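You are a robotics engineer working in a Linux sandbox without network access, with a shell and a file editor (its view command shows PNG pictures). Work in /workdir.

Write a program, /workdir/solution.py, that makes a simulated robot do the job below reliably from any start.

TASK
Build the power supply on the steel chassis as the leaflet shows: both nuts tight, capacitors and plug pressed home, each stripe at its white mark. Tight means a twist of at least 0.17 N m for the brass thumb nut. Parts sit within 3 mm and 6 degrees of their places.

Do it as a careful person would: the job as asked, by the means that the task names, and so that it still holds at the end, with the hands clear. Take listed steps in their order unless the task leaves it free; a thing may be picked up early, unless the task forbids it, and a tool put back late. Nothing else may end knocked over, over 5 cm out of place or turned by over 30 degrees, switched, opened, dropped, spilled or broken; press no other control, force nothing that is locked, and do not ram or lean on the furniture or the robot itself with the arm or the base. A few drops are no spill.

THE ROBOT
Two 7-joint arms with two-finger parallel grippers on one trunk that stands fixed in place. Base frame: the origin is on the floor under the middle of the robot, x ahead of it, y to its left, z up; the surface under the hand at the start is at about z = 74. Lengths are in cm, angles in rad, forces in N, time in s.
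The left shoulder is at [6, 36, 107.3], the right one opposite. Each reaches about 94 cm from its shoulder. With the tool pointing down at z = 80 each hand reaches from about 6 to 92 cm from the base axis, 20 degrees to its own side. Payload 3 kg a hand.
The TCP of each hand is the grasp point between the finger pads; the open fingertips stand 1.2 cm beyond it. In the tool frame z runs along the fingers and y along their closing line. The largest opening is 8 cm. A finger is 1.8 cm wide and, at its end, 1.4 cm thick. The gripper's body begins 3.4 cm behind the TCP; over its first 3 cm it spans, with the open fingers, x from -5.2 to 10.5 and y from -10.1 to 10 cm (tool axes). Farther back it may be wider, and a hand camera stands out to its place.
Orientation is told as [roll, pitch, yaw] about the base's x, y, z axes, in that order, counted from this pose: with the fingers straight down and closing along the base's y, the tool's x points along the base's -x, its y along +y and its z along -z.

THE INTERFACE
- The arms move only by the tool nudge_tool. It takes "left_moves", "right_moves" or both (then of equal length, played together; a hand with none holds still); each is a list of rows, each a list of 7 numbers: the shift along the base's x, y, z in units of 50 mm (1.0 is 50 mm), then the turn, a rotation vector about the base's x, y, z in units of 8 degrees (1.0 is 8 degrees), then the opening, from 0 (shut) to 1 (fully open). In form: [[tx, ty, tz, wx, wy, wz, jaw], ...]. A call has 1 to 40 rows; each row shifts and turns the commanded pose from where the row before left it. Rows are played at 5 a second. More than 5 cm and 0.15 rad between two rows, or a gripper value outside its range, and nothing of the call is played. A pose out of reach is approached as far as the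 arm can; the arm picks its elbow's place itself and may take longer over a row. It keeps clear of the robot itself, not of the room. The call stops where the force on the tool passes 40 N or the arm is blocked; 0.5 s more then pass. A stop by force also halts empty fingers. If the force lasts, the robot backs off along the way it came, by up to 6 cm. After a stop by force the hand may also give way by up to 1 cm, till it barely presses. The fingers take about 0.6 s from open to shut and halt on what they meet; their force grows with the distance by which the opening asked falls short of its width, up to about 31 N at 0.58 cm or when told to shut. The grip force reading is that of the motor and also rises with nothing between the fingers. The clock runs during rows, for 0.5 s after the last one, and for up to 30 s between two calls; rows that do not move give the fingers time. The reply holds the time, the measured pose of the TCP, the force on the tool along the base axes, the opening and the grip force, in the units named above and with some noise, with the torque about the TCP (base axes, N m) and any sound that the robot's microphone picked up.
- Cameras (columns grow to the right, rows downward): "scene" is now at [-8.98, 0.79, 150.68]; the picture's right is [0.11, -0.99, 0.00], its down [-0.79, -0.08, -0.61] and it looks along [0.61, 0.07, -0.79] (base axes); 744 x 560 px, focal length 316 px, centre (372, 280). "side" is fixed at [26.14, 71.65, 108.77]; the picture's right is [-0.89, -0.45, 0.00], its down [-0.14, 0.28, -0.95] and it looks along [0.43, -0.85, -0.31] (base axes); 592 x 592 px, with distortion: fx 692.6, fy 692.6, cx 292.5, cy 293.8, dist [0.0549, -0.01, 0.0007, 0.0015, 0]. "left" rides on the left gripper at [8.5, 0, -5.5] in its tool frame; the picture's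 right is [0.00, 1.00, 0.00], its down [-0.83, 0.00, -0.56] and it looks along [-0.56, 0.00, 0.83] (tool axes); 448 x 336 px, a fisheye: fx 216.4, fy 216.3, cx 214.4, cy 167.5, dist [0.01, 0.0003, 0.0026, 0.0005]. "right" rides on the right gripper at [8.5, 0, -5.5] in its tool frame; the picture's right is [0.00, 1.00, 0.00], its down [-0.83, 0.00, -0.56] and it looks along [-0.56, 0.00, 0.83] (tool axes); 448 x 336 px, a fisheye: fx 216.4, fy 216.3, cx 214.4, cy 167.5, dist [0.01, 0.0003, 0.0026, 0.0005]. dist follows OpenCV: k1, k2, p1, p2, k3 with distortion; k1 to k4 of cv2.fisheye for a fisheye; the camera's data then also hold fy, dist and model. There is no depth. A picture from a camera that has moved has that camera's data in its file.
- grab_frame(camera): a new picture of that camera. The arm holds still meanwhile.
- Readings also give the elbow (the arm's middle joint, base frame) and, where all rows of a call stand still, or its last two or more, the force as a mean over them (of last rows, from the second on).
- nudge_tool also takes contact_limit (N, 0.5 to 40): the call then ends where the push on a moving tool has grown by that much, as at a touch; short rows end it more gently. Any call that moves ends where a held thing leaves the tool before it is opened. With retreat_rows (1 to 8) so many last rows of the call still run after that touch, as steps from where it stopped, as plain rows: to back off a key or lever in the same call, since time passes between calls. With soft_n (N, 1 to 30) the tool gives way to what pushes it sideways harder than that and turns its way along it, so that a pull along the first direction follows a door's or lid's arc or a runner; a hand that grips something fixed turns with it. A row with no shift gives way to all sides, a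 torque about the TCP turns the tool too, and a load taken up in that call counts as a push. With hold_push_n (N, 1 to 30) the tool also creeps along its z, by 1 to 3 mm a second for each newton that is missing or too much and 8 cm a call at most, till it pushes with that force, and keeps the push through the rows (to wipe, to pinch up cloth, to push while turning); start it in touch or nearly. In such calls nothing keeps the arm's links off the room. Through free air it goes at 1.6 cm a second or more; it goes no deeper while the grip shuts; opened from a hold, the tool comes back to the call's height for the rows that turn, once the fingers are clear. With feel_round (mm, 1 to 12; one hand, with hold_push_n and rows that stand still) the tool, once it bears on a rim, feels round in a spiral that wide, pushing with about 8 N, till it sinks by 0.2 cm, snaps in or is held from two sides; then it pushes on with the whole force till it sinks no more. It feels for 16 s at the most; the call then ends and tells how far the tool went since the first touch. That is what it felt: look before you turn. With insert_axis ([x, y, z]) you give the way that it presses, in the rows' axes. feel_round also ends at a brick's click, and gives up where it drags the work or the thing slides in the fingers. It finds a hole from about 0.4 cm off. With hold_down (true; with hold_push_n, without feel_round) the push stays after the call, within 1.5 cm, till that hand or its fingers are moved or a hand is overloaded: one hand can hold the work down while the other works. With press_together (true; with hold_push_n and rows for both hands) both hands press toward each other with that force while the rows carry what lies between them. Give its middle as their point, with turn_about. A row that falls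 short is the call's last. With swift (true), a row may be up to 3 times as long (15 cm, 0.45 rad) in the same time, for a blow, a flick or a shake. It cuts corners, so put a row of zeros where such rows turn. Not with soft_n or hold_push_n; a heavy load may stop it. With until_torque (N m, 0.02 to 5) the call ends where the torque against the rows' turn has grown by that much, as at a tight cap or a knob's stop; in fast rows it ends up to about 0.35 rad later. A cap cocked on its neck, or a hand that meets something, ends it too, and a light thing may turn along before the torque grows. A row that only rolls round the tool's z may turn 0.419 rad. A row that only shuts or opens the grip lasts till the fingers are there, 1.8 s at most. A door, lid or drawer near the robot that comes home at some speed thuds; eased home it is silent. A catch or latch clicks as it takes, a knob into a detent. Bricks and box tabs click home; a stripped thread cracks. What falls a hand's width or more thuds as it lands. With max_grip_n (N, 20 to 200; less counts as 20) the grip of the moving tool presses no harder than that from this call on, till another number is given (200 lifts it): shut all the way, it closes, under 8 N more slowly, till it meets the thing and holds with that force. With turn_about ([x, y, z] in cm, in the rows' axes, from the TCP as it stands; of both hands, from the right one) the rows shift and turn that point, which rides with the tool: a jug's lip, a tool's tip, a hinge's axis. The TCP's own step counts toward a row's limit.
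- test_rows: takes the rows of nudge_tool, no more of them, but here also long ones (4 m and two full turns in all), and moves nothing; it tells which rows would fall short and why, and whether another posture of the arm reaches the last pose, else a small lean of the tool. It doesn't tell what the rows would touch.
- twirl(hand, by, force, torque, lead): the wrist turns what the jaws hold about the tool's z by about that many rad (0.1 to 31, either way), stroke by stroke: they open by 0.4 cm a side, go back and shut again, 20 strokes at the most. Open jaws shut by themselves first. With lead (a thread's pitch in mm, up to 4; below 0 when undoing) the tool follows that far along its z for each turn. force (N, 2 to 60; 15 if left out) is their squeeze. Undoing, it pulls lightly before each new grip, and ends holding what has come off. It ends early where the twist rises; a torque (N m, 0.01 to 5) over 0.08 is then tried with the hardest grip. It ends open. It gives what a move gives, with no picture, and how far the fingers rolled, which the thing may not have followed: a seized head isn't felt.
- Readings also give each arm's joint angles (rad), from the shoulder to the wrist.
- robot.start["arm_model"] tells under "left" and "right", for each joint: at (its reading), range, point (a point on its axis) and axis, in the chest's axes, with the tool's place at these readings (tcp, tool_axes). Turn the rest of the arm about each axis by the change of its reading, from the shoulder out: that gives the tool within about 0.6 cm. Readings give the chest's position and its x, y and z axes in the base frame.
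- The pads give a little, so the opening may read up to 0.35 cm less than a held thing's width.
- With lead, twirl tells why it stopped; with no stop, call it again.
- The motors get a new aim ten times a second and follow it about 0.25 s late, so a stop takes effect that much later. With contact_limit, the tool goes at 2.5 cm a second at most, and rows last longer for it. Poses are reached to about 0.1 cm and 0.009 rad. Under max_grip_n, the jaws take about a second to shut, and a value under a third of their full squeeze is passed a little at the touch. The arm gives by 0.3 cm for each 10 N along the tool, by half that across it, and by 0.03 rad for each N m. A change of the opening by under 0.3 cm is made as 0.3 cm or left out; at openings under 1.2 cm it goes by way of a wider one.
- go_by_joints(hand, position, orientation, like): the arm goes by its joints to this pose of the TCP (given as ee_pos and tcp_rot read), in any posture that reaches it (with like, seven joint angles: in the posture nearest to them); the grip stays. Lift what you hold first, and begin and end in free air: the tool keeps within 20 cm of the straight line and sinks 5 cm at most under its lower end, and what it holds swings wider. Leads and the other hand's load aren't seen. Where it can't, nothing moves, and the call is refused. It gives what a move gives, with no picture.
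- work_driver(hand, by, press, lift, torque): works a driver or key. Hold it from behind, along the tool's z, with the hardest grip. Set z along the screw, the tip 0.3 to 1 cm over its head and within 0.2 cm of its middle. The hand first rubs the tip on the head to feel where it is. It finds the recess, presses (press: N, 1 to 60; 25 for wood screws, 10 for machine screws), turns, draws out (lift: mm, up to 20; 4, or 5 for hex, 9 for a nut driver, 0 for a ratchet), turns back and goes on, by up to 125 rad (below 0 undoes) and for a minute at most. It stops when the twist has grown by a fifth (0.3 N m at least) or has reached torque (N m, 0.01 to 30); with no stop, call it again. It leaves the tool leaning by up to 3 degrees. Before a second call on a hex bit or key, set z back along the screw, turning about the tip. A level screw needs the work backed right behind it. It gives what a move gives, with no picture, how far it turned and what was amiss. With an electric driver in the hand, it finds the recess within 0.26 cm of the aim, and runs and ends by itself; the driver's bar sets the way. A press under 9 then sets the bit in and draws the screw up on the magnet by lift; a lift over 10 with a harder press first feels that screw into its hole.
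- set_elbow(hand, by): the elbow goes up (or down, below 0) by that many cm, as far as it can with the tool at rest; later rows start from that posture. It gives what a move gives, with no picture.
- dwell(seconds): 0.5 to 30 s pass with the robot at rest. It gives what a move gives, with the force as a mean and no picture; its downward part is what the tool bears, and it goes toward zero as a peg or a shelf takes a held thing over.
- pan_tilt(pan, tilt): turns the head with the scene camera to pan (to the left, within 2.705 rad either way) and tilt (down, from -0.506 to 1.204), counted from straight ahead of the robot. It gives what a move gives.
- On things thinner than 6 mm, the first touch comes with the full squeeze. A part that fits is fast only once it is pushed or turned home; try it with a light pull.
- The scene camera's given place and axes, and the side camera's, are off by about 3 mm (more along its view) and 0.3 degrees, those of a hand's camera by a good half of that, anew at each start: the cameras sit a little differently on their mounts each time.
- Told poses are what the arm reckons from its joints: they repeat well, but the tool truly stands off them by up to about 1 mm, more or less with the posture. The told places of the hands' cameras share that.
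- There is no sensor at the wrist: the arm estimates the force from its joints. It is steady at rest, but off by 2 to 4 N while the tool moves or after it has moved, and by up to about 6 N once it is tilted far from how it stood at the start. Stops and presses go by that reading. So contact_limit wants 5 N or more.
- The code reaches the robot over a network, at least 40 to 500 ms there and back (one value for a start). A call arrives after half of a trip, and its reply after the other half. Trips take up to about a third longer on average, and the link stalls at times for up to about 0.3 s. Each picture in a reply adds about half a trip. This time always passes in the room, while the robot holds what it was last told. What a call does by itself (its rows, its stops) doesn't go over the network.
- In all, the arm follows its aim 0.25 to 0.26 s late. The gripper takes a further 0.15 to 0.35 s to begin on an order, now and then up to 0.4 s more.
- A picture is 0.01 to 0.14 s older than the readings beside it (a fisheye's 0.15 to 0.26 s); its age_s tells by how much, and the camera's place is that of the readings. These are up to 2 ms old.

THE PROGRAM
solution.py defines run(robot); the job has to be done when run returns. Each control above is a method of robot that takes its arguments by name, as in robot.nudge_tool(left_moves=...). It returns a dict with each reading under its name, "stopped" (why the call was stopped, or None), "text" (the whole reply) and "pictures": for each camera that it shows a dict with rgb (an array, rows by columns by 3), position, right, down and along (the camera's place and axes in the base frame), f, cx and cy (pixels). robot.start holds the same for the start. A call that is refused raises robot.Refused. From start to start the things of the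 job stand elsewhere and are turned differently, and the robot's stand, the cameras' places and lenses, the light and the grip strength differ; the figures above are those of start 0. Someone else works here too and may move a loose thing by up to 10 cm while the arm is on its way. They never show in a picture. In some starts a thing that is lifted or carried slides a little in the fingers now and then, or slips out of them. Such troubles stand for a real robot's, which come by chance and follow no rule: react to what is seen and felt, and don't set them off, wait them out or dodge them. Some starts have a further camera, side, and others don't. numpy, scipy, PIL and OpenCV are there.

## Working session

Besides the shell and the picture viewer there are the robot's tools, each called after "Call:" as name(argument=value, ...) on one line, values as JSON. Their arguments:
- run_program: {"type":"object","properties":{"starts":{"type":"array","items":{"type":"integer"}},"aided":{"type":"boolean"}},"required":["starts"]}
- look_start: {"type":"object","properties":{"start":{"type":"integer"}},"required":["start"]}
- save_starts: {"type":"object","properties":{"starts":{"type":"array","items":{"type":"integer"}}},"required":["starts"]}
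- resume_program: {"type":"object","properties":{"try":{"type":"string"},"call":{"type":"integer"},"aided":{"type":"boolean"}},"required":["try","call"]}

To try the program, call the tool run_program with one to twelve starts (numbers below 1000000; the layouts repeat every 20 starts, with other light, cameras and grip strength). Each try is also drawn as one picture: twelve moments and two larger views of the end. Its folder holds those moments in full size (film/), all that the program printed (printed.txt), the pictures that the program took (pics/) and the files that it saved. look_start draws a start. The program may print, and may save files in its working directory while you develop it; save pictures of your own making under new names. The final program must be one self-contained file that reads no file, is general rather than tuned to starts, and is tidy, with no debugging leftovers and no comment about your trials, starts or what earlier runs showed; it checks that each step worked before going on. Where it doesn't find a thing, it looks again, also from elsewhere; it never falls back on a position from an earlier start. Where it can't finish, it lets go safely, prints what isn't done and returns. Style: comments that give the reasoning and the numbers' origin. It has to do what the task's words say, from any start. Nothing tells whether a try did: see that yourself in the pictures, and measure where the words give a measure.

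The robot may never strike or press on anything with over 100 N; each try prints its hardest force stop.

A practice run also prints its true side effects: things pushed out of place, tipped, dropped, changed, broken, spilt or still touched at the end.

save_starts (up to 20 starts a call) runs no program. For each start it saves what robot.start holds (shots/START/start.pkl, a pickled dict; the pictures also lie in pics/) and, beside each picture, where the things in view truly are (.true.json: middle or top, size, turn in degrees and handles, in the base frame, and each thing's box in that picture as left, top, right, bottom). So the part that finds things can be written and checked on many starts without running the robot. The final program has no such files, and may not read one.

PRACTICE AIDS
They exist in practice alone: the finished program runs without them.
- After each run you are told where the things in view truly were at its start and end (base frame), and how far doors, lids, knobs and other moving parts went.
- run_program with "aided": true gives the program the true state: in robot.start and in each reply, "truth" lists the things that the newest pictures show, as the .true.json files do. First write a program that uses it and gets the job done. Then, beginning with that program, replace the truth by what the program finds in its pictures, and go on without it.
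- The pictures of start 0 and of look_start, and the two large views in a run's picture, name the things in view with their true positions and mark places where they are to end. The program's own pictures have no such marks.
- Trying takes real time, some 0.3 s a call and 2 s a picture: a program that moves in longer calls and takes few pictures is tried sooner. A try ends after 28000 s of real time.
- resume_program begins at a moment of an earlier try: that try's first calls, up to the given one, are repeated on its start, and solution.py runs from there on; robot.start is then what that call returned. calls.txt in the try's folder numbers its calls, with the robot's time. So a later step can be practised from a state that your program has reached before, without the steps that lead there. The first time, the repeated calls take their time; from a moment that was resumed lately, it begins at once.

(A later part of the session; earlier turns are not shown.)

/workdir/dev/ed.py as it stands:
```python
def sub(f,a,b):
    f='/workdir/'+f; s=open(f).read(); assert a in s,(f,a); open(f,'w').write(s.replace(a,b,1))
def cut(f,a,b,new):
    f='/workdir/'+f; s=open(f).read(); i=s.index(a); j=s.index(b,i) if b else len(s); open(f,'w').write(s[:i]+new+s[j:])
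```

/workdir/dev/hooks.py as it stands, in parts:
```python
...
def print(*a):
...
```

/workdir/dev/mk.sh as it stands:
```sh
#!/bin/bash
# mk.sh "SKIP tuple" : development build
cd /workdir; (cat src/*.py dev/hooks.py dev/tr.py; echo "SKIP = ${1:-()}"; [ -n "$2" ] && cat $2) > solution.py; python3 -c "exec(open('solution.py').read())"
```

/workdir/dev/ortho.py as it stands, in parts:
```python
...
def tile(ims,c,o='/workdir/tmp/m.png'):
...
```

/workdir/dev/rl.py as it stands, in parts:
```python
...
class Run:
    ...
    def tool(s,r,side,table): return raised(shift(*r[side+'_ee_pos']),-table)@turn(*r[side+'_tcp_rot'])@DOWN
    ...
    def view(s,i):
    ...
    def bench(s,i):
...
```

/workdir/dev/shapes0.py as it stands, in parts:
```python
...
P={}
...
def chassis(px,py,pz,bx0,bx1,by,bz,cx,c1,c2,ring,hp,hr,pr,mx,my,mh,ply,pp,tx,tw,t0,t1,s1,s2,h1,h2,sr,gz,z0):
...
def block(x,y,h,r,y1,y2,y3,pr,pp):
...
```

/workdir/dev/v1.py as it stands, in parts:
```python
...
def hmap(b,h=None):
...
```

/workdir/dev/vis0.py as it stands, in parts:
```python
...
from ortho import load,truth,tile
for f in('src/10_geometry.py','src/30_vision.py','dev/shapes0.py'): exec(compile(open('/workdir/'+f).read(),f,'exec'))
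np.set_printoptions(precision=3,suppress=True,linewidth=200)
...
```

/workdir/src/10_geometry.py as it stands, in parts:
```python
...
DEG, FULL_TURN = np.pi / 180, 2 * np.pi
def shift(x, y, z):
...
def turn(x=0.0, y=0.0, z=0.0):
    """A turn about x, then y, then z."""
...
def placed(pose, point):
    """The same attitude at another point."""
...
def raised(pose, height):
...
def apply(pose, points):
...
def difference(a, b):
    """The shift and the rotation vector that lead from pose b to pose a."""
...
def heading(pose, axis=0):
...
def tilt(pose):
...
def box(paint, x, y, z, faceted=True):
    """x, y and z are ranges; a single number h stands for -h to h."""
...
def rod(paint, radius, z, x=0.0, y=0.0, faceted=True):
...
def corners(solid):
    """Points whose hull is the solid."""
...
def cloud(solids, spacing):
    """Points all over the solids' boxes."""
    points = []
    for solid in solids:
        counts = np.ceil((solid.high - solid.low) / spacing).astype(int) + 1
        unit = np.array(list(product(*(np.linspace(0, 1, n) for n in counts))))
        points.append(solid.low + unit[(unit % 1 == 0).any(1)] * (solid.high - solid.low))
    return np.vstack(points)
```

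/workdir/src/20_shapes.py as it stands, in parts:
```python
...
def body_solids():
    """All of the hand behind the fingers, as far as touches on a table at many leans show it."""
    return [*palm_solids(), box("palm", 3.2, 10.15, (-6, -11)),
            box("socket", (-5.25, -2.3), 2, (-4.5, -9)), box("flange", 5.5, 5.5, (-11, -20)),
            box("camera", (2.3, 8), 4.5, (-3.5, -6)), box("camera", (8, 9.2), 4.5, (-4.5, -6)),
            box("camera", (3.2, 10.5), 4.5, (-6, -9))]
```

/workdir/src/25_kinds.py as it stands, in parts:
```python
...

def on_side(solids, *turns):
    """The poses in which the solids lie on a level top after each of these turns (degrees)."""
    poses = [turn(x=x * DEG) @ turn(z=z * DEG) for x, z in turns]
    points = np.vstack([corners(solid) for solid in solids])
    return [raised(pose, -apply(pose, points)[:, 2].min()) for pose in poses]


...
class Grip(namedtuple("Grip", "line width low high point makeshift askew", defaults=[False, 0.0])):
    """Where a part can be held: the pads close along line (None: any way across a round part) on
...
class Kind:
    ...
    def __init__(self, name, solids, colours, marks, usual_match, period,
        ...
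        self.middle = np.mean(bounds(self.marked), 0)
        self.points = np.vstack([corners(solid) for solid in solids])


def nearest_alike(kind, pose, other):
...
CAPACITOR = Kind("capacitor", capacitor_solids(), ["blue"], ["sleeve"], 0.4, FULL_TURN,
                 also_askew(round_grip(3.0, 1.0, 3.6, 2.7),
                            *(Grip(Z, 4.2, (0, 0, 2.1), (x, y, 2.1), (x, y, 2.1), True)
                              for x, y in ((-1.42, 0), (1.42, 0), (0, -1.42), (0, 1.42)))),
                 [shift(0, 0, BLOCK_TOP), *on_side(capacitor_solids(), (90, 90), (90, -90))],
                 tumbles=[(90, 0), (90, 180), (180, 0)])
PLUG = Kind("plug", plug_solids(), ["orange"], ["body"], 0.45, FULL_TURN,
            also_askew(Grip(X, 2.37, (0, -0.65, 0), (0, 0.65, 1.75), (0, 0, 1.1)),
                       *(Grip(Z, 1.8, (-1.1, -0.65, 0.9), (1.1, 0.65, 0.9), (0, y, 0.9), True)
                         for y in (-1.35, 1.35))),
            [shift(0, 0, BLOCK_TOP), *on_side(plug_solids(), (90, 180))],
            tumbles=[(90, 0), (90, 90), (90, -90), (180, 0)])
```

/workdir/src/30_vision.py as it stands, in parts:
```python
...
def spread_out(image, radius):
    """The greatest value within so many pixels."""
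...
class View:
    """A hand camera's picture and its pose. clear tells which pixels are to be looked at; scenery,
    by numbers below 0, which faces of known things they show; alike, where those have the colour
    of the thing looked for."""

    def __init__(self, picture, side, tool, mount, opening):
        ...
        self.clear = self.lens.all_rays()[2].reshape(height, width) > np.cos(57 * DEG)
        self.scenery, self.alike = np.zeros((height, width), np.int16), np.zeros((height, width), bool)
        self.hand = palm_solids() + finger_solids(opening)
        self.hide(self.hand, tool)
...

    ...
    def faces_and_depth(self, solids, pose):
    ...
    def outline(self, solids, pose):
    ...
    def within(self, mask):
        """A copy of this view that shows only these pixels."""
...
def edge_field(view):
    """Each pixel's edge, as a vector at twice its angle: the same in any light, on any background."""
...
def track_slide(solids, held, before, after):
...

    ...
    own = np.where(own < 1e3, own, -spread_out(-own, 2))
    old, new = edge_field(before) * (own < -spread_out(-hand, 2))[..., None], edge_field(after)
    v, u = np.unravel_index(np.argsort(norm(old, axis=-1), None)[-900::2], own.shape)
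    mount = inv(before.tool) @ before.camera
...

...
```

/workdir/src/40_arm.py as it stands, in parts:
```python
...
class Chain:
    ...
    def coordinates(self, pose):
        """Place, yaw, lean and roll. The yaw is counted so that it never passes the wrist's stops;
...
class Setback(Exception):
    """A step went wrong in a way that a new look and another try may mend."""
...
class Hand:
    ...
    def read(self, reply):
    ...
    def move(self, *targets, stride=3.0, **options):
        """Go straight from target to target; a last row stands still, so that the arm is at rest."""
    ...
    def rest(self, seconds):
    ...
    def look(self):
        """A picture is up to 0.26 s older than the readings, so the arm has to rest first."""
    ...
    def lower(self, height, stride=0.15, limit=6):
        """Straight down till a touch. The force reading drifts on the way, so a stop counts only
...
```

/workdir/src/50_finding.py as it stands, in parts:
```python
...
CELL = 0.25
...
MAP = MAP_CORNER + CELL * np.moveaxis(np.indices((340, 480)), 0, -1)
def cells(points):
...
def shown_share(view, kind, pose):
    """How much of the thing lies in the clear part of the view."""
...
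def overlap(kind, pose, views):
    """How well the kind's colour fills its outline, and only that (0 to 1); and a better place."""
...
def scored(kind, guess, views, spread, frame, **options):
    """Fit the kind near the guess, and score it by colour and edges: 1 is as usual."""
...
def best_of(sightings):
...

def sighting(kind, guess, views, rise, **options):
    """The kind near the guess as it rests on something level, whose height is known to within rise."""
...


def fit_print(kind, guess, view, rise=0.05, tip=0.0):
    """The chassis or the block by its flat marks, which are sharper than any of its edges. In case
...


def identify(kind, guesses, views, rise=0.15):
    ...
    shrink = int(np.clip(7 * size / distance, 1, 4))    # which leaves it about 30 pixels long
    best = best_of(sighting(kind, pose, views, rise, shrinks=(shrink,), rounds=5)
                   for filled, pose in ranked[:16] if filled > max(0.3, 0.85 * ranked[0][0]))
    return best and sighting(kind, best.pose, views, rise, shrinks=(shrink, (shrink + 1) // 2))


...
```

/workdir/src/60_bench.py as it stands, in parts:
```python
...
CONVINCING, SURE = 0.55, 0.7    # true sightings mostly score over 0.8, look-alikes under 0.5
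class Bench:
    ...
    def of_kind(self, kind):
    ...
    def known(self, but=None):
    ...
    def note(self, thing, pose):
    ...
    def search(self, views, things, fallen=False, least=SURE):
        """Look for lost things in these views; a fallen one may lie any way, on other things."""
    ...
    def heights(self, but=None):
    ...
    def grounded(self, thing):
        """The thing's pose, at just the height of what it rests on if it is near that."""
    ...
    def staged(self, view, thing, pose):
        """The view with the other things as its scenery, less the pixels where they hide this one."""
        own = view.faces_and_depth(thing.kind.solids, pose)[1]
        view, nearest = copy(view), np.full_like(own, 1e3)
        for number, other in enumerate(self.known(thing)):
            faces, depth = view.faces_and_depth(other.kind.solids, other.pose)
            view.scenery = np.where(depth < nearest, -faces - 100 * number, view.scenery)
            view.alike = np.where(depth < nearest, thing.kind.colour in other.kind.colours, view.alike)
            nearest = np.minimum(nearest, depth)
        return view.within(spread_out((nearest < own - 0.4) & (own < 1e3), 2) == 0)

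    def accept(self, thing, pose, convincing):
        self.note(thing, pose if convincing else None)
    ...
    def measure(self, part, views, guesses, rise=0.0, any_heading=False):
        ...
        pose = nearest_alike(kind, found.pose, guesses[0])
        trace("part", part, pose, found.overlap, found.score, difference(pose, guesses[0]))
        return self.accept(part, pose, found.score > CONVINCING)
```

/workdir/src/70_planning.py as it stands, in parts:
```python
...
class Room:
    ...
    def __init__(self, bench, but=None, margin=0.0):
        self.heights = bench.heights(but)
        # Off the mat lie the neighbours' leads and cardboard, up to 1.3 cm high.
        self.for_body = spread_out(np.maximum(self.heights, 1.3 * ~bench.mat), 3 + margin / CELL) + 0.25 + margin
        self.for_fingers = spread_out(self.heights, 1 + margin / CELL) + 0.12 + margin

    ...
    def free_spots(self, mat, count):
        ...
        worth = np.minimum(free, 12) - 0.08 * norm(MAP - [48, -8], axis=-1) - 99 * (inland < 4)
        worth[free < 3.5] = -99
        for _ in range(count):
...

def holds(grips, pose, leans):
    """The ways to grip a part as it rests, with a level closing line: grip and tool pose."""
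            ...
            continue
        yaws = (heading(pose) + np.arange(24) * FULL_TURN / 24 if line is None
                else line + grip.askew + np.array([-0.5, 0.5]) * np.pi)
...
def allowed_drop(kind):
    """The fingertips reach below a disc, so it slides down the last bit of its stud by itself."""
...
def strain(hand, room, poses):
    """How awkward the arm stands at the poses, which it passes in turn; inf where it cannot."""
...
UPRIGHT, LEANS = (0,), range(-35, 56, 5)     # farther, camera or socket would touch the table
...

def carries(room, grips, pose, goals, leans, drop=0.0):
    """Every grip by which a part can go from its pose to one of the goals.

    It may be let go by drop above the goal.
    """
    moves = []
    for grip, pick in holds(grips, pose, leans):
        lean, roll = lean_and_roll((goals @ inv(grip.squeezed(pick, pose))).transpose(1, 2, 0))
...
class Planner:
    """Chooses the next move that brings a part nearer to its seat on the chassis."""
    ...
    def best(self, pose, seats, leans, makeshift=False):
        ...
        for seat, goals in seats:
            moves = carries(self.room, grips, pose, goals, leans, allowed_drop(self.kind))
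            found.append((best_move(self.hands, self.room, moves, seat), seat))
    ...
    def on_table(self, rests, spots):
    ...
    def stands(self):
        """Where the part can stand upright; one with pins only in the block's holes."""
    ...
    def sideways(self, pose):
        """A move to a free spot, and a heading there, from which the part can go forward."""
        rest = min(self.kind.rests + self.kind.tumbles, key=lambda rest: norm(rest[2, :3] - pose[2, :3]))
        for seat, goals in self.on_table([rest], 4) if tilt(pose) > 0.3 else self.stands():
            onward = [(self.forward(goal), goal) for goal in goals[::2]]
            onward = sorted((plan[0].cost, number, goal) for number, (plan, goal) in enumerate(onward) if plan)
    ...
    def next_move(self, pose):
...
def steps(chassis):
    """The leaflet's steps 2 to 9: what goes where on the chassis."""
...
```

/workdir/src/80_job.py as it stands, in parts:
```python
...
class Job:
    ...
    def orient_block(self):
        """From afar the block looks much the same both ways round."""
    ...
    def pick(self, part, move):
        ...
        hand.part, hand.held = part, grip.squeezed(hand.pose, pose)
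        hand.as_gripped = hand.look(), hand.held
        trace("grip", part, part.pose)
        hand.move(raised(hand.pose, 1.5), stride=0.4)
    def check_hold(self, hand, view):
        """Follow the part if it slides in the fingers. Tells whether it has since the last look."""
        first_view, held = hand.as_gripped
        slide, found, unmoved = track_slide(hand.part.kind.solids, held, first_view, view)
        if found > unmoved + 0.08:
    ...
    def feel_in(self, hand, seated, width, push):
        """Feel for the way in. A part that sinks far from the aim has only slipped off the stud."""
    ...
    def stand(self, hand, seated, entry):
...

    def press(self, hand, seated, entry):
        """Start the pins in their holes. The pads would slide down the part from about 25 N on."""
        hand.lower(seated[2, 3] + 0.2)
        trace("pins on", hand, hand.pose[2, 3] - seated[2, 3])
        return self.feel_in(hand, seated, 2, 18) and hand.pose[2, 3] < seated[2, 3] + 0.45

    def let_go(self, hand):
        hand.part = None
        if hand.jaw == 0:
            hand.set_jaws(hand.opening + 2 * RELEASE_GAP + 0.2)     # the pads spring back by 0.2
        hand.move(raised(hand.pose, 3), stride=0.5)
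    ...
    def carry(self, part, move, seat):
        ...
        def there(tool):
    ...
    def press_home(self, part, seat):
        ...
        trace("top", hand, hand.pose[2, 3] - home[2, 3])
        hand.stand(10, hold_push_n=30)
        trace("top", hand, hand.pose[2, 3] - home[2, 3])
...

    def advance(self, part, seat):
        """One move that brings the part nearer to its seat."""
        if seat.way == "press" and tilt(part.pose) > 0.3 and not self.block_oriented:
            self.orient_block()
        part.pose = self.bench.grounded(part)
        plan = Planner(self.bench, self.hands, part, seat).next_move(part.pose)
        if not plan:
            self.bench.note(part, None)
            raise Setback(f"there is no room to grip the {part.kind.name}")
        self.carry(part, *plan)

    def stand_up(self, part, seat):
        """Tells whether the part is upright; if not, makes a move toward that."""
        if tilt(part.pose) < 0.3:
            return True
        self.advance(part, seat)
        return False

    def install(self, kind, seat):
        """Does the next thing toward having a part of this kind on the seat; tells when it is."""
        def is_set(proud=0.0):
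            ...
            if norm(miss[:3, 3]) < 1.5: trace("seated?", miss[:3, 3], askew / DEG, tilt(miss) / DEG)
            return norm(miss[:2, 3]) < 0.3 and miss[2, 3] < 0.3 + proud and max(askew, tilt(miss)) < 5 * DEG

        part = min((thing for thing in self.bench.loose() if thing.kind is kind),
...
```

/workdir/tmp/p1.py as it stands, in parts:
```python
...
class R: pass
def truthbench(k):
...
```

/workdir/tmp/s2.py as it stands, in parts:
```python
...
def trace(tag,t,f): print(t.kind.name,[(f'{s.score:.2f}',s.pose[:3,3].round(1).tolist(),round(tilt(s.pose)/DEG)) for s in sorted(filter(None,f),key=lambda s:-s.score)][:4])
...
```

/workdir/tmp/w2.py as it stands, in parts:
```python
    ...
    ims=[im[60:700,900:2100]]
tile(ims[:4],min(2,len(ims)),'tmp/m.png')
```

```bash
cd /workdir && cp -r src old/src_c5 && python3 - <<'E'
exec(open('dev/ed.py').read())
# geometry: round clouds
sub('src/10_geometry.py','''    """Points all over the solids' boxes."""
''','''    """Points all over the solids."""
''')
sub('src/10_geometry.py','''        unit = np.array(list(product(*(np.linspace(0, 1, n) for n in counts))))
        points.append(solid.low + unit[(unit % 1 == 0).any(1)] * (solid.high - solid.low))
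''','''        unit = np.array(list(product(*(np.linspace(-1, 1, n) for n in counts))))
        unit = unit[(abs(unit) == 1).any(1)]
        if solid.round:
            unit[:, :2] /= np.maximum(norm(unit[:, :2], axis=1, keepdims=True), 1)
        points.append(solid.low + (unit + 1) / 2 * (solid.high - solid.low))
''')
sub('src/20_shapes.py','''    """All of the hand behind the fingers, as far as touches on a table at many leans show it."""''','''    """All of the hand behind the fingers, and the last link of the wrist with its handle."""''')
sub('src/20_shapes.py','''box("flange", 5.5, 5.5, (-11, -20)),
''','''rod("wrist", 6, (-11, -29)),
            box("handle", (-10.5, -4), 2.8, (-10.5, -15)),
''')
# kinds
sub('src/25_kinds.py','''def on_side(solids, *turns):
    """The poses in which the solids lie on a level top after each of these turns (degrees)."""
    poses = [turn(x=x * DEG) @ turn(z=z * DEG) for x, z in turns]
    points = np.vstack([corners(solid) for solid in solids])
    return [raised(pose, -apply(pose, points)[:, 2].min()) for pose in poses]
''','''def resting(solids, pose):
    """The pose with this attitude in which the solids rest on the origin."""
    points = apply(pose, np.vstack([corners(solid) for solid in solids]))
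    low, high = points.min(0), points.max(0)
    return shift(*-(low + high)[:2] / 2, -low[2]) @ pose


def on_side(solids, *turns):
    """How the solids rest after each of these turns, in degrees about x and their own z."""
    return [resting(solids, turn(x=x * DEG) @ turn(z=z * DEG)) for x, z in turns]
''')
sub('src/25_kinds.py','''                            *(Grip(Z, 4.2, (0, 0, 2.1), (x, y, 2.1), (x, y, 2.1), True)
                              for x, y in ((-1.42, 0), (1.42, 0), (0, -1.42), (0, 1.42)))),
''','''                            Grip(Z, 4.2, (-1.3, -1.3, 2.1), (1.3, 1.3, 2.1), (0, 0, 2.1), True)),
''')
sub('src/25_kinds.py','''                       *(Grip(Z, 1.8, (-1.1, -0.65, 0.9), (1.1, 0.65, 0.9), (0, y, 0.9), True)
                         for y in (-1.35, 1.35))),
''','''                       Grip(Y, 1.35, (-1.1, 0, 0), (1.1, 0, 1.75), (0, 0, 1.1)),
                       Grip(Z, 1.8, (-1.1, -0.65, 0.9), (1.1, 0.65, 0.9), (0, 0, 0.9), True)),
''')
sub('src/25_kinds.py','''        self.points = np.vstack([corners(solid) for solid in solids])
''','''        self.points = np.vstack([corners(solid) for solid in solids])
        self.pins = self.points[self.points[:, 2] < -0.1]
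''')
# planning
cut('src/70_planning.py','def holds(','        yaws = (','''def holds(kind, grips, pose, leans):
    """The ways to grip a part as it rests, with a level closing line: grip and tool pose."""
    for grip in grips:
        if grip.line and abs(pose[2, :3] @ grip.line) > 0.3:
            continue
        line, point = grip.heading(pose), apply(pose, grip.point)
        if grip.line == Z:      # on the part's ends, the fingertips have to stay above its pins
            point[2] = apply(pose, kind.pins)[:, 2].max() + 1.3
''')
sub('src/70_planning.py','''def carries(room, grips, pose, goals, leans, drop=0.0):
    """Every grip by which a part can go from its pose to one of the goals.

    It may be let go by drop above the goal.
    """
    moves = []
    for grip, pick in holds(grips, pose, leans):''','''def carries(room, kind, grips, pose, goals, leans):
    """Every grip by which a part can go from its pose to one of the goals."""
    moves, drop = [], allowed_drop(kind)
    for grip, pick in holds(kind, grips, pose, leans):''')
sub('src/70_planning.py','carries(self.room, grips, pose, goals, leans, allowed_drop(self.kind))','carries(self.room, self.kind, grips, pose, goals, leans)')
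sub('src/70_planning.py','worth[free < 3.5] = -99','worth[free < 4] = -99     # the heat sink reaches 3.6 cm from its middle')
sub('src/70_planning.py','''        rest = min(self.kind.rests + self.kind.tumbles, key=lambda rest: norm(rest[2, :3] - pose[2, :3]))
        for seat, goals in self.on_table([rest], 4) if tilt(pose) > 0.3 else self.stands():
''','''        seats = self.on_table([resting(self.kind.solids, pose)], 4) if tilt(pose) > 0.3 else self.stands()
        for seat, goals in seats:
''')
# finding: roll
cut('src/50_finding.py','def sighting(','def fit_print','''def can_roll(kind, pose):
    return kind is CAPACITOR and 1 < tilt(pose) < 2


def sighting(kind, guess, views, rise, **options):
    """The kind near the guess as it rests on something level, whose height is known to within rise."""
    swing = 0.3 if kind.period or 0.1 < tilt(guess) < 3 else 0
    frame = placed(turn(z=heading(guess, 2)), apply(guess, kind.middle))
    return scored(kind, guess, views, [0.5, 0.5, rise, 0.3 * can_roll(kind, guess), 0, swing], frame, **options)


''')
sub('src/50_finding.py','''    best = best_of(sighting(kind, pose, views, rise, shrinks=(shrink,), rounds=5)
                   for filled, pose in ranked[:16] if filled > max(0.3, 0.85 * ranked[0][0]))
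''','''    rough = partial(sighting, kind, views=views, rise=rise, shrinks=(shrink,), rounds=5)
    best = best_of(rough(pose) for filled, pose in ranked[:16] if filled > max(0.3, 0.85 * ranked[0][0]))
    if best and best.overlap > 0.5 and can_roll(kind, best.pose):
        middle = shift(*kind.middle)
        best = best_of(rough(best.pose @ middle @ turn(x=end, z=roll) @ inv(middle))
                       for end in (0, np.pi) for roll in np.arange(12) * np.pi / 6)
''')
# tracker: occlusion
sub('src/60_bench.py','''        view, nearest = copy(view), np.full_like(own, 1e3)
        for number, other in enumerate(self.known(thing)):
            faces, depth = view.faces_and_depth(other.kind.solids, other.pose)
            view.scenery = np.where(depth < nearest, -faces - 100 * number, view.scenery)
            view.alike = np.where(depth < nearest, thing.kind.colour in other.kind.colours, view.alike)
            nearest = np.minimum(nearest, depth)
        return view.within(spread_out((nearest < own - 0.4) & (own < 1e3), 2) == 0)
''','''        view, nearest = copy(view), np.full_like(own, 1e3)
        for number, other in enumerate(self.known(thing)):
            faces, depth = view.faces_and_depth(other.kind.solids, other.pose)
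            view.scenery = np.where(depth < nearest, -faces - 100 * number, view.scenery)
            view.alike = np.where(depth < nearest, thing.kind.colour in other.kind.colours, view.alike)
            nearest = np.minimum(nearest, depth)
        view.covered = spread_out((nearest < own - 0.4) & (own < 1e3), 2) > 0
        return view.within(~view.covered)
''')
sub('src/30_vision.py','''    by numbers below 0, which faces of known things they show; alike, where those have the colour
    of the thing looked for."""''','''    by numbers below 0, which faces of known things they show; alike, where those have the colour
    of the thing looked for; covered, where they hide it."""''')
sub('src/30_vision.py','''        self.scenery, self.alike = np.zeros((height, width), np.int16), np.zeros((height, width), bool)
''','''        self.scenery = np.zeros((height, width), np.int16)
        self.alike, self.covered = np.zeros((2, height, width), bool)
''')
sub('src/30_vision.py','''    old, new = edge_field(before) * (own < -spread_out(-hand, 2))[..., None], edge_field(after)
''','''    shown = (own < -spread_out(-hand, 2)) & (spread_out(before.covered | after.covered, 2) == 0)
    old, new = edge_field(before) * shown[..., None], edge_field(after)
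''')
sub('src/80_job.py','''        hand.as_gripped = hand.look(), hand.held
''','''        hand.as_gripped = self.bench.staged(hand.look(), part, pose), hand.held
''')
sub('src/80_job.py','''        first_view, held = hand.as_gripped
        slide,''','''        (first_view, held), view = hand.as_gripped, self.bench.staged(view, hand.part, hand.part.pose)
        slide,''')
# measure: every view has to show it
sub('src/60_bench.py','''        trace("part", part, pose, found.overlap, found.score, difference(pose, guesses[0]))
        return self.accept(part, pose, found.score > CONVINCING)
''','''        gone = shown_share(views[-1], kind, pose) > 0.4 and overlap(kind, pose, views[-1:])[0] < 0.2
        trace("part", part, pose, found.overlap, overlap(kind, pose, views[-1:])[0], found.score, difference(pose, guesses[0]))
        return self.accept(part, pose, found.score > CONVINCING and not gone)
''')
# press
cut('src/80_job.py','    def press(self','    def let_go','''    def press(self, hand, seated, entry):
        """Start the pins in their holes; the pads would slide down the part from about 25 N on.
        A part that has reached the board is not lifted again, for the chassis might come along."""
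        if hand.lower(seated[2, 3] + 0.2) > entry + 0.3:
            return False
        trace("pins on", hand, hand.pose[2, 3] - seated[2, 3])
        self.feel_in(hand, seated, 2, 18)
        return True

''')
cut('src/80_job.py','        hand.stand(10, hold_push_n=30)','        proud =','''        hand.move(raised(home, -1.1), stride=0.045, contact_limit=30)   # slowly, lest it slam home
        trace("top", hand, hand.pose[2, 3] - home[2, 3])
''')
cut('src/80_job.py','    def advance(self','    def install','''    def advance(self, part, seat):
        """One move that brings the part nearer to its seat. Tells whether there was room for one."""
        if seat.way == "press" and tilt(part.pose) > 0.3 and not self.block_oriented:
            self.orient_block()
        part.pose = self.bench.grounded(part)
        plan = Planner(self.bench, self.hands, part, seat).next_move(part.pose)
        if plan:
            self.carry(part, *plan)
        return bool(plan)

    def stand_up(self, part, seat):
        """Makes a move toward having the part upright; tells when no more can be done about that."""
        return tilt(part.pose) < 0.3 or not self.advance(part, seat)

''')
sub('src/80_job.py','''            self.advance(part, seat)
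            return False
        if make_fast:''','''            if not self.advance(part, seat):
                self.bench.note(part, None)
                raise Setback(f"there is no room to grip the {kind.name}")
            return False
        if make_fast:''')
E
dev/mk.sh; cat tmp/p1.py; cat tmp/c2.py
```

```text
exec(open('/workdir/dev/v1.py').read())
class R: pass
def truthbench(k):
    s=pickle.load(open(f'shots/{k}/start.pkl','rb')); r=R(); r.start=s; T={}
    for f in glob.glob(f'shots/{k}/pics/*.true.json'):
        for t in json.load(open(f))['things']: T[t['name'],tuple(t['centre'])]=t
    b=Bench()
    for t in T.values():
        if t['name'] in KN: [x for x in b.lost() if x.kind is KN[t['name']]][0].pose=tpose(t)
    for x in b.things: stamp(b.fixtures,x.peg(),x.pose)
    # mat, leaflet, supply from the scene picture
    p=s['pictures']['scene']; P=np.dstack([MAP,np.full(MAP.shape[:2],74.)])-p['position']; c=P@np.array([p['right'],p['down'],p['along']]).T
    im=cv2.remap(blurred(p['rgb'].astype(np.float32),.5),(p['cx']+p['f']*c[...,0]/c[...,2]).astype(np.float32),(p['cy']+p['f']*c[...,1]/c[...,2]).astype(np.float32),1)+1
    w=np.median(im[cells(apply(b.chassis.pose,[[-11,y,0] for y in np.arange(-3,3,.3)]))],0); im/=w; sm=blurred(im,1.5); rg=sm[...,0]/sm[...,1]; bg=sm[...,2]/sm[...,1]
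    maps={'mat':(rg<.92)&(rg>.72)&(bg>.92)&(bg<1.2),'blue':(bg>1.2)&(rg<.9),'light':np.log(im[...,1])*1.5,'grey':(abs(rg-1)<.1)}
    globals()['from_above']=lambda v,c,z: maps[c].astype(np.float32)
    fx=b.fixtures; foot=b.map_surroundings([]); b.fixtures=np.maximum(b.fixtures,fx)
    hands=[Hand(r,'left'),Hand(r,'right')]
    for h in hands: h.parked=True
    return b,hands,foot,T
def simulate(b,hands):
    out=[]
    S=steps(b.chassis); pre=[(t,S[-1 if t.kind is PLUG else -2]) for t in b.things if tilt(t.pose)>1]; pre.sort(key=lambda p:p[0].pose[0,3])
    for part,(kind,seat) in [(None,x) for x in S[:8]]+pre+[(None,x) for x in S[8:]]:
        prep=part is not None
        part=part or min([t for t in b.of_kind(kind) if t.seat is None],key=lambda t:tilt(t.pose)); o=kind.name[:3]+':'
        for i in range(5):
            if prep and tilt(part.pose)<.3: break
            pl=Planner(b,hands,part,seat).next_move(part.pose)
            if not pl: o+='FAIL'; break
            m,s=pl; place=m.place; H=inv(place)@m.goal
            for h in hands: h.parked=h is not m.hand
            le=[round(lean_and_roll(x)[0]/DEG) for x in (m.pick,place)]
            o+=m.hand.side[0].upper()+(s.way[0] if s is not seat else '')+(f'{le}' if any(le) else '')+(f"g{kind.grips.index(m.grip)}" if m.grip.makeshift else "")+(f'b{m.grip.bite(H):.1f}' if m.grip.bite(H)<.55 else '')+('n' if m.gap<.5 else '')
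            part.pose=m.goal
            if s is seat: break
        if not prep: part.seat=seat.pose; part.pose=b.chassis.pose@seat.pose
        if len(o)>5: out.append(o)
    return out
if __name__=='__main__':
  ims=[]
  for k in map(int,sys.argv[2:]):
    b,hands,foot,T=truthbench(k); ims.append(hmap(b)); t0=time.time()
    print(k,*simulate(b,hands),round(time.time()-t0))
  tile(ims,5,f'tmp/m{sys.argv[1]}.png')
exec(open('/workdir/dev/rl.py').read())
for d in sys.argv[1:]:
    R=Run('runs/'+d); ref=None; o=''
    for l in open('runs/'+d+'/out.txt'):
        w=l.split()
        if len(w)<3: continue
        if w[1]=='shut': ref=None
        if w[1] in('hold','SLID'):
            i=int(w[0][1:]); name,K=[(n,k) for n,k in KN.items() if k.name.startswith(w[2]) and k is not CHASSIS][0]; v=R.view(i)
            t=min([t for t in R.L[i][2]['truth'] if t['name']==name],key=lambda t:norm(np.subtract(t['centre'],v.tool[:3,3]+[0,0,74])),default=None)
            if t is None: continue
            c=apply(inv(v.tool),np.subtract(t['centre'],[0,0,74])); lean=lean_and_roll(v.tool)[0]/DEG
            if ref is None: ref=v,inv(v.tool)@tpose(t),c,t['tilt'],lean; o+='\n'+w[2]+' '; continue
            t0=time.time(); S,a,b=track_slide(K.solids,ref[1],ref[0],v); true=c-ref[2]; got=apply(S,ref[2])-ref[2]; tip=difference(S,np.eye(4))[4]/DEG
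            o+=f'| {i} {a:.2f}/{b:.2f} '+(f'{got[[0,2]].round(2)} {tip:.0f} ' if norm(got)>.06 or abs(tip)>2 or norm(true)>.2 else '')+(f'TRUE {true[[0,2]].round(2)} t{t["tilt"]-ref[3]} l{lean-ref[4]:.0f} ' if norm(true)>.2 or a>1.1*b else '')
    print(d,o.replace('0.','.'),time.time()-t0)
```

```bash
cd /workdir && python3 - <<'E'
exec(open('dev/ed.py').read())
sub('src/80_job.py','''            return norm(miss[:2, 3]) < 0.3 and miss[2, 3] < 0.3 + proud and max(askew, tilt(miss)) < 5 * DEG
''','''            # Pins go in only one way round or the other, so a rough heading tells all there.
            allowed = 25 * DEG if seat.way == "press" else 5 * DEG
            return norm(miss[:2, 3]) < 0.3 and miss[2, 3] < 0.3 + proud and max(askew, tilt(miss)) < allowed
''')
sub('tmp/c2.py','v=R.view(i)\n','v=R.view(i); B=R.bench(i); th=min(B.of_kind(K),key=lambda t:norm(t.pose[:3,3]-v.tool[:3,3])); v=B.staged(v,th,th.pose)\n')
E
(python3 tmp/p1.py a 0 1 2 3 4 5 6 7 8 9 > tmp/pa.txt 2>&1; python3 tmp/c2.py 018_start8 > tmp/c2.txt 2>&1) & python3 tmp/p1.py b 10 11 12 13 14 15 16 17 18 19 > tmp/pb.txt 2>&1; wait; cat tmp/pa.txt tmp/pb.txt | sed 's/rub:[LR]b0..n* //g; s/ste:[LR]b0..n* //; s/, /,/g'; grep plug tmp/c2.txt | cut -c1-150
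```

```text
0 rec:Llg7L cap:RlLs[-35,55] cap:FAIL cap:Rl[-20,-20]Rs[-35,55]R 5
1 plu:FAIL cap:Rlg1Rs[-35,55] plu:FAIL 4
2 plu:FAIL cap:FAIL cap:FAIL cap:FAIL cap:FAIL plu:FAIL 6
3 tra:Ll[10,10]L plu:LlLs[-35,55]b0.5 cap:Rlg1Ls[-35,55] 9
4 thu:Rl[10,10]R plu:FAIL cap:Rl[10,10]g8Rs[-35,55] plu:FAIL 10
5 cap:RlRs[-35,55] cap:RlRs[-35,55] 4
6 plu:FAIL plu:FAIL 3
7 cap:Rlg1Rs[-35,55] cap:FAIL cap:FAIL 4
8 plu:FAIL plu:FAIL 3
9 plu:FAIL cap:RlLs[-35,55] cap:RlLs[-35,55] plu:FAIL 4
10 plu:FAIL cap:RlRs[-35,55]b0.5 plu:FAIL 4
11 plu:FAIL cap:FAIL cap:FAIL cap:FAIL cap:FAIL plu:FAIL 5
12 plu:FAIL cap:Rlg1Rs[-35,55] plu:FAIL 4
13 plu:RlLs[-35,55]b0.5 cap:Rl[10,10]g1Rs[-35,55] 4
14 cap:RlRs[-35,55] cap:Rl[10,10]Rs[-35,55] 4
15 plu:FAIL cap:FAIL cap:FAIL cap:FAIL cap:FAIL plu:FAIL 5
16 plu:FAIL plu:FAIL 3
17 plu:FAIL cap:Rl[20,20]Rs[-35,55]b0.5 cap:Rl[10,10]Rs[-35,55] plu:FAIL 5
18 rec:Rl[10,10]R cap:FAIL cap:Rlg7Rs[-35,55] cap:FAIL 6
19 plu:FAIL cap:Rlg1Rs[-35,55] cap:FAIL cap:FAIL plu:FAIL 5
plug 
plug | 584 .71/.05 [.12 .17] 1 TRUE [.18 .15] t-33 l-35 | 587 .74/.04 [.12 .17] 1 TRUE [.2  .26] t-34 l-36 
plug | 619 .83/.83 
plug 
plug | 737 .90/.85 [-.01  .09] 3 
plug | 766 .83/.83 
plug | 834 .88/.85 [-.01  .14] 5 
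plug | 874 .83/.64 [ .17 -.3 ] 33 TRUE [-.03 -.07] t0 l0 
plug | 944 .94/.89 [-.02  .12] 3 
plug | 984 .90/.90 
plug | 1053 .90/.87 [-.02  .12] 3 
plug | 1088 .87/.87 
plug 
plug 
plug | 1244 .88/.84 [-.    .07] 2 
plug | 1276 .86/.86  0.40398240089416504
```

```bash
cd /workdir && python3 - <<'E'
exec(open('dev/ed.py').read())
sub('src/20_shapes.py','box("handle", (-10.5, -4), 2.8, (-10.5, -15))','box("handle", (-9.3, -4), 2.4, (-12, -14.5))')
sub('src/80_job.py','''        slide, found, unmoved =''','''        if (view.covered | first_view.covered).sum() > 0.4 * view.outline(hand.part.kind.solids, hand.part.pose).sum():
            return False
        slide, found, unmoved =''')
E
cat > tmp/pall.sh <<'E'
python3 tmp/p1.py a 0 1 2 3 4 5 6 7 8 9 > tmp/pa.txt 2>&1 & python3 tmp/p1.py b 10 11 12 13 14 15 16 17 18 19 > tmp/pb.txt 2>&1; wait; cat tmp/pa.txt tmp/pb.txt | sed 's/rub:[LR]b0..n* //g; s/ste:[LR]b0..n* //; s/, /,/g; s/\[55,-35\]/+/g; s/\[-35,55\]/-/g'
E
bash tmp/pall.sh
```

```text
0 rec:Llg7L cap:RlRs+ cap:Rl[-10,-10]g5Rs+b0.4 5
1 plu:Rlg2b0.5Ls+b0.5 cap:Rlg1Rs- 3
2 plu:Ls- cap:RlRs+ cap:Rlg1Rs+ 4
3 tra:Ll[10,10]L plu:LlLs- cap:Rlg1Rs+ 9
4 thu:Rl[10,10]R plu:RlLs- cap:Rl[30,30]Rs+ 9
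5 cap:RlRs+ cap:RlRs- 4
6 plu:Ls+b0.5 3
7 cap:Rs+ cap:RlRs+ 3
8 plu:Rlg2b0.5Ls- 3
9 plu:Rl[10,10]Ls+b0.5 cap:RlLs- cap:Rl[30,30]Rs+ 4
10 plu:Rl[10,10]g2b0.5Ls- cap:RlRs-b0.5 4
11 plu:Rlg2b0.5Ls+b0.5 cap:Rlg1Rs+ cap:RlRs+ 4
12 plu:RlLs+b0.5 cap:Rlg1Rs+b0.5 4
13 plu:RlLs+b0.5 cap:Rl[10,10]g1Rs+ 4
14 cap:RlLs+ cap:Rl[10,10]Rs+b0.5 5
15 plu:LlLs+b0.5 cap:RlLs+b0.5 cap:Rl[20,20]g1Ls+b0.5 4
16 plu:RlLs- 3
17 plu:FAIL cap:Rl[20,20]Rs+ cap:RlRs- plu:FAIL 5
18 cap:Rl[10,10]Rs+ cap:Rl[-10,-10]Rs- 4
19 plu:Ls+b0.5 cap:Rlg1Rs+ cap:Rlg6Rs+ 4
```

```bash
cd /workdir && cat > tmp/p2.py <<'E'
s=open('/workdir/tmp/p1.py').read(); exec(s[:s.index("if __name__")])
b,hands,foot,T=truthbench(17); S=steps(b.chassis)
for kind,seat in S[:8]:
    p=[t for t in b.of_kind(kind) if t.seat is None][0]; p.seat=seat.pose; p.pose=b.chassis.pose@seat.pose
part=b.of_kind(PLUG)[0]; P=Planner(b,hands,part,S[-1][1]); print(foot[:3,3],b.block.pose[:3,3],heading(b.block.pose)/DEG)
seat,goals=P.stands()[0]
for s_,g in P.on_table([resting(PLUG.solids,part.pose)],4):
  for pose in g[::6]:
    mv=carries(P.room,PLUG,PLUG.grips[:2],pose,goals,LEANS)
    print(pose[:3,3].round(),len(mv),[(np.round(hands[0].chain.coordinates(m.place)[3:5]/DEG).tolist(),[round(strain(h,P.room,[x]),1) for h in hands for x in (m.pick,m.place)]) for m in mv[:2]])
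cv2.imwrite('tmp/m.png',hmap(b))
E
python3 tmp/p2.py | sed 's/np.float64//g' | head -8
```

```text
[62.25  3.75  0.  ] [ 49.3 -25.5   0. ] -89.99999999999999
[ 70. -30.   1.] 0 []
[ 70. -29.   1.] 0 []
[ 69. -29.   1.] 0 []
[ 69. -30.   1.] 0 []
[ 33. -18.   1.] 0 []
[ 32. -17.   1.] 0 []
[ 31. -18.   1.] 0 []
```

View /workdir/tmp/m.png

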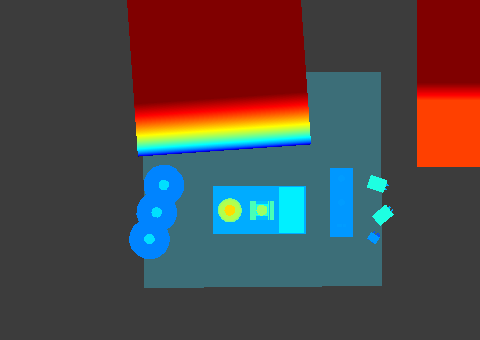

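```bash
cd /workdir && python3 - <<'E'
exec(open('dev/ed.py').read())
sub('src/70_planning.py','''        # Off the mat lie the neighbours' leads and cardboard, up to 1.3 cm high.
        self.for_body = spread_out(np.maximum(self.heights, 1.3 * ~bench.mat), 3 + margin / CELL) + 0.25 + margin
''','''        # From 7 cm beside the mat on lie the neighbours' leads and cardboard, up to 1.3 cm high.
        litter = 1.3 * ~spread_out(bench.mat, 5 / CELL).any(0)
        self.for_body = spread_out(np.maximum(self.heights, litter), 3 + margin / CELL) + 0.25 + margin
''')
sub('src/70_planning.py','pose)], 4) if tilt','pose)], 6) if tilt')
E
cat > tmp/p3.py <<'E'
# planner with a part displaced
s=open('/workdir/tmp/p1.py').read(); exec(s[:s.index("def simulate")])
rng=np.random.default_rng(int(sys.argv[1])); ims=[]
def displace(b,part,clear=0.4):
    h=spread_out(b.heights(but=part),clear/CELL)
    for _ in range(200):
        a=rng.uniform(0,7); d=rng.uniform(4,10); m=apply(part.pose,part.kind.middle)
        p=shift(m[0]+d*np.cos(a),m[1]+d*np.sin(a),0)@turn(z=rng.uniform(-.5,.5))@resting(part.kind.solids,part.pose)
        c=cells(apply(p,cloud(part.kind.solids,.5)))
        if h[c].max()<=0 and p[0,3]>MAP[b.mat][:,0].min()-2: return p
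def solve(b,hands,part,seat):
    o=''
    for i in range(5):
        pl=Planner(b,hands,part,seat).next_move(part.pose)
        if not pl: return o+'FAIL'
        part.pose=pl[0].goal; o+=pl[1].way[0]
        if pl[1] is seat or pl[1].way=='stand': return o
    return o+'LOOP'
from collections import Counter
C=Counter()
for k in map(int,sys.argv[2:]):
    b,hands,foot,T=truthbench(k); S=steps(b.chassis)
    for kind,seat in S:
        part=[t for t in b.of_kind(kind) if t.seat is None][0]; p0=part.pose
        if abs(apply(p0,kind.points)[:,2].min())<.2:
          for n in range(3):
            part.pose=p0; p=displace(b,part)
            if p is None: continue
            part.pose=p; o=solve(b,hands,part,seat); C[kind.name[:4],o]+=1
            if o[-4:] in('FAIL','LOOP'):
                im=hmap(b); i,j=cells(part.pose[:3,3]); cv2.circle(im,(479-int(j),339-int(i)),22,(255,255,255),1); ims.append(im[80:300,60:420]); print(k,kind.name,o,end='; ')
        part.seat=seat.pose; part.pose=b.chassis.pose@seat.pose
print(); print(sorted(C.items()))
if ims: tile(ims[:12],4,f'tmp/m{sys.argv[1]}.png')
E
bash tmp/pall.sh | grep FAIL; (python3 tmp/p3.py 1 0 1 2 3 4 5 6 7 8 9 > tmp/pa.txt 2>&1 &  python3 tmp/p3.py 2 10 11 12 13 14 15 16 17 18 19 > tmp/pb.txt 2>&1; wait); cat tmp/pa.txt tmp/pb.txt
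```

```text
8 plug FAIL; 8 plug FAIL; 9 capacitor FAIL; 
[(('capa', 'FAIL'), 1), (('capa', 'ls'), 35), (('capa', 's'), 3), (('heat', 'lt'), 1), (('heat', 't'), 29), (('plug', 'FAIL'), 2), (('plug', 'ls'), 11), (('plug', 's'), 8), (('rect', 'lt'), 4), (('rect', 't'), 26), (('thum', 'ls'), 3), (('thum', 's'), 57), (('tran', 'lt'), 1), (('tran', 't'), 29)]
18 rectifier FAIL; 19 capacitor FAIL; 19 capacitor FAIL; 19 capacitor FAIL; 19 capacitor FAIL; 19 capacitor FAIL; 
[(('capa', 'FAIL'), 5), (('capa', 'ls'), 37), (('capa', 's'), 3), (('heat', 'lt'), 1), (('heat', 't'), 29), (('plug', 'ls'), 15), (('plug', 's'), 9), (('rect', 'FAIL'), 1), (('rect', 'lt'), 4), (('rect', 't'), 25), (('thum', 'ls'), 1), (('thum', 's'), 59), (('tran', 'lt'), 5), (('tran', 't'), 25)]
```

```bash
cd /workdir && python3 -c "
import cv2,numpy as np
a=cv2.imread('tmp/m1.png');b=cv2.imread('tmp/m2.png');w=max(a.shape[1],b.shape[1])
cv2.imwrite('tmp/m.png',np.vstack([np.pad(x,((0,0),(0,w-x.shape[1]),(0,0))) for x in (a,b)]))"
```

```text
(no output)
```

View /workdir/tmp/m.png

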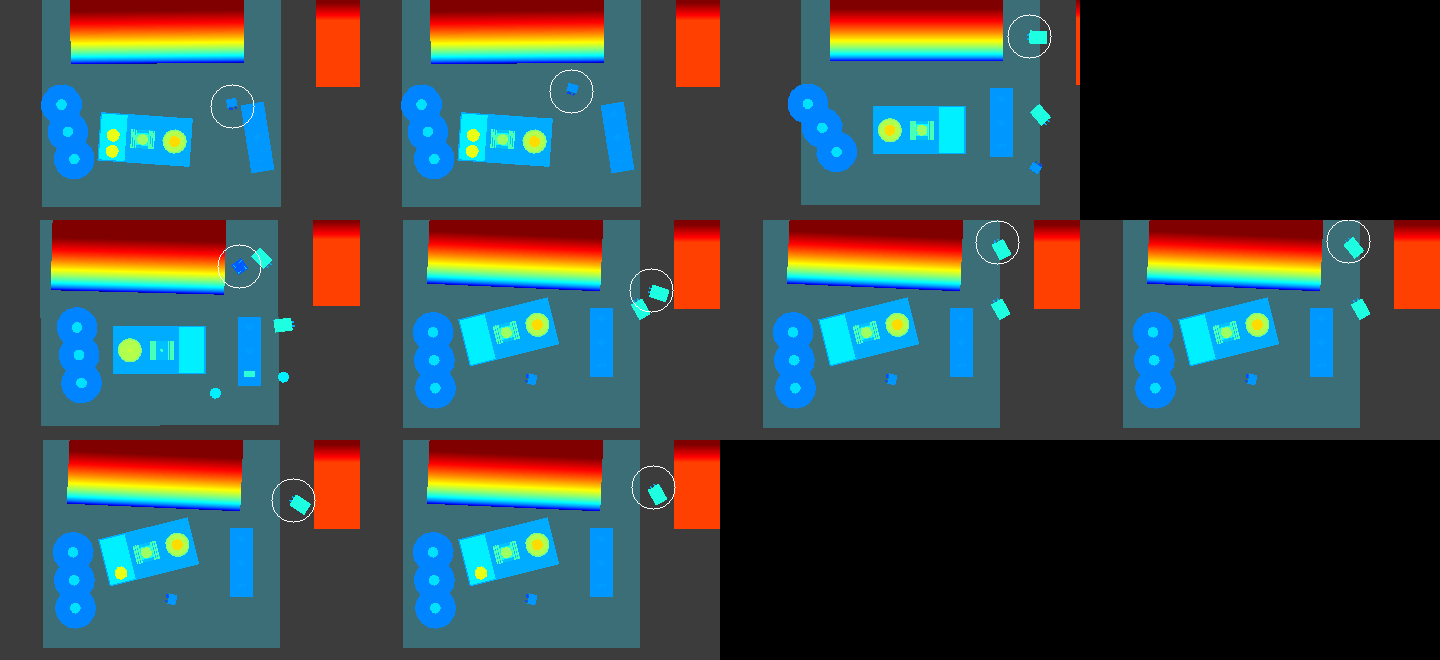

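```bash
cd /workdir && dev/mk.sh && cat > dev/sum.py <<'E'
import sys,re,glob
for d in sys.argv[1:]:
  for f in sorted(glob.glob(f'runs/{d}*/out.txt')):
    o=[]
    for l in open(f):
        w=l.split()
        if not w: continue
        if w[0][0]=='#': n=w[0]
        if '=====' in l:
            m=re.search(r'===== (\w{3}).* (left|right) (\w+) grip (\d+)',l); o.append(m[1]+(':'+m[3] if m[3] in('lay','stand') else ''))
        elif l.startswith('Setback'): o.append(f'<{n} {l[9:].strip().replace("the ","")[:42]}>')
        elif any(k in l for k in('AGAIN','UNWIND')): o.append(f'<{n} {w[1]}>')
        elif 'SLID' in l and l.rstrip().endswith(']'): o.append(f'<{n} slid {re.search(r"err(\[.*?\])",l)[1] if "err" in l else ""}>')
        elif 'passed its limit' in l: o.append(f'<{w[0]} FORCE {re.search(r"at (\d+) N",l)[1]}>')
        elif 'leant' in l or 'blocked' in l: o.append(f'<{w[0]} LEANT>')
        elif re.search('heard: (?!snap)',l): o.append(f'<{w[0]} {l.split("heard: ")[1][:8].strip()}>')
        elif ' wring ' in l:
            t=[float(x) for x in re.search(r'\[(.*)\]',l)[1].split()]; o.append('w%.2f'%max(sum(t[i:i+3])/3 for i in range(len(t)-2)))
        elif ' felt ' in l and o[-1] not in('cap','plu'): o.append('(f)')
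        elif l.startswith(('END','Not','The','Trace')): o.append(l.strip()[:22].replace('The power supply is bu','BUILT'))
    print(f[5:-8],' '.join(o)[:900])
E
```

```text
(no output)
```

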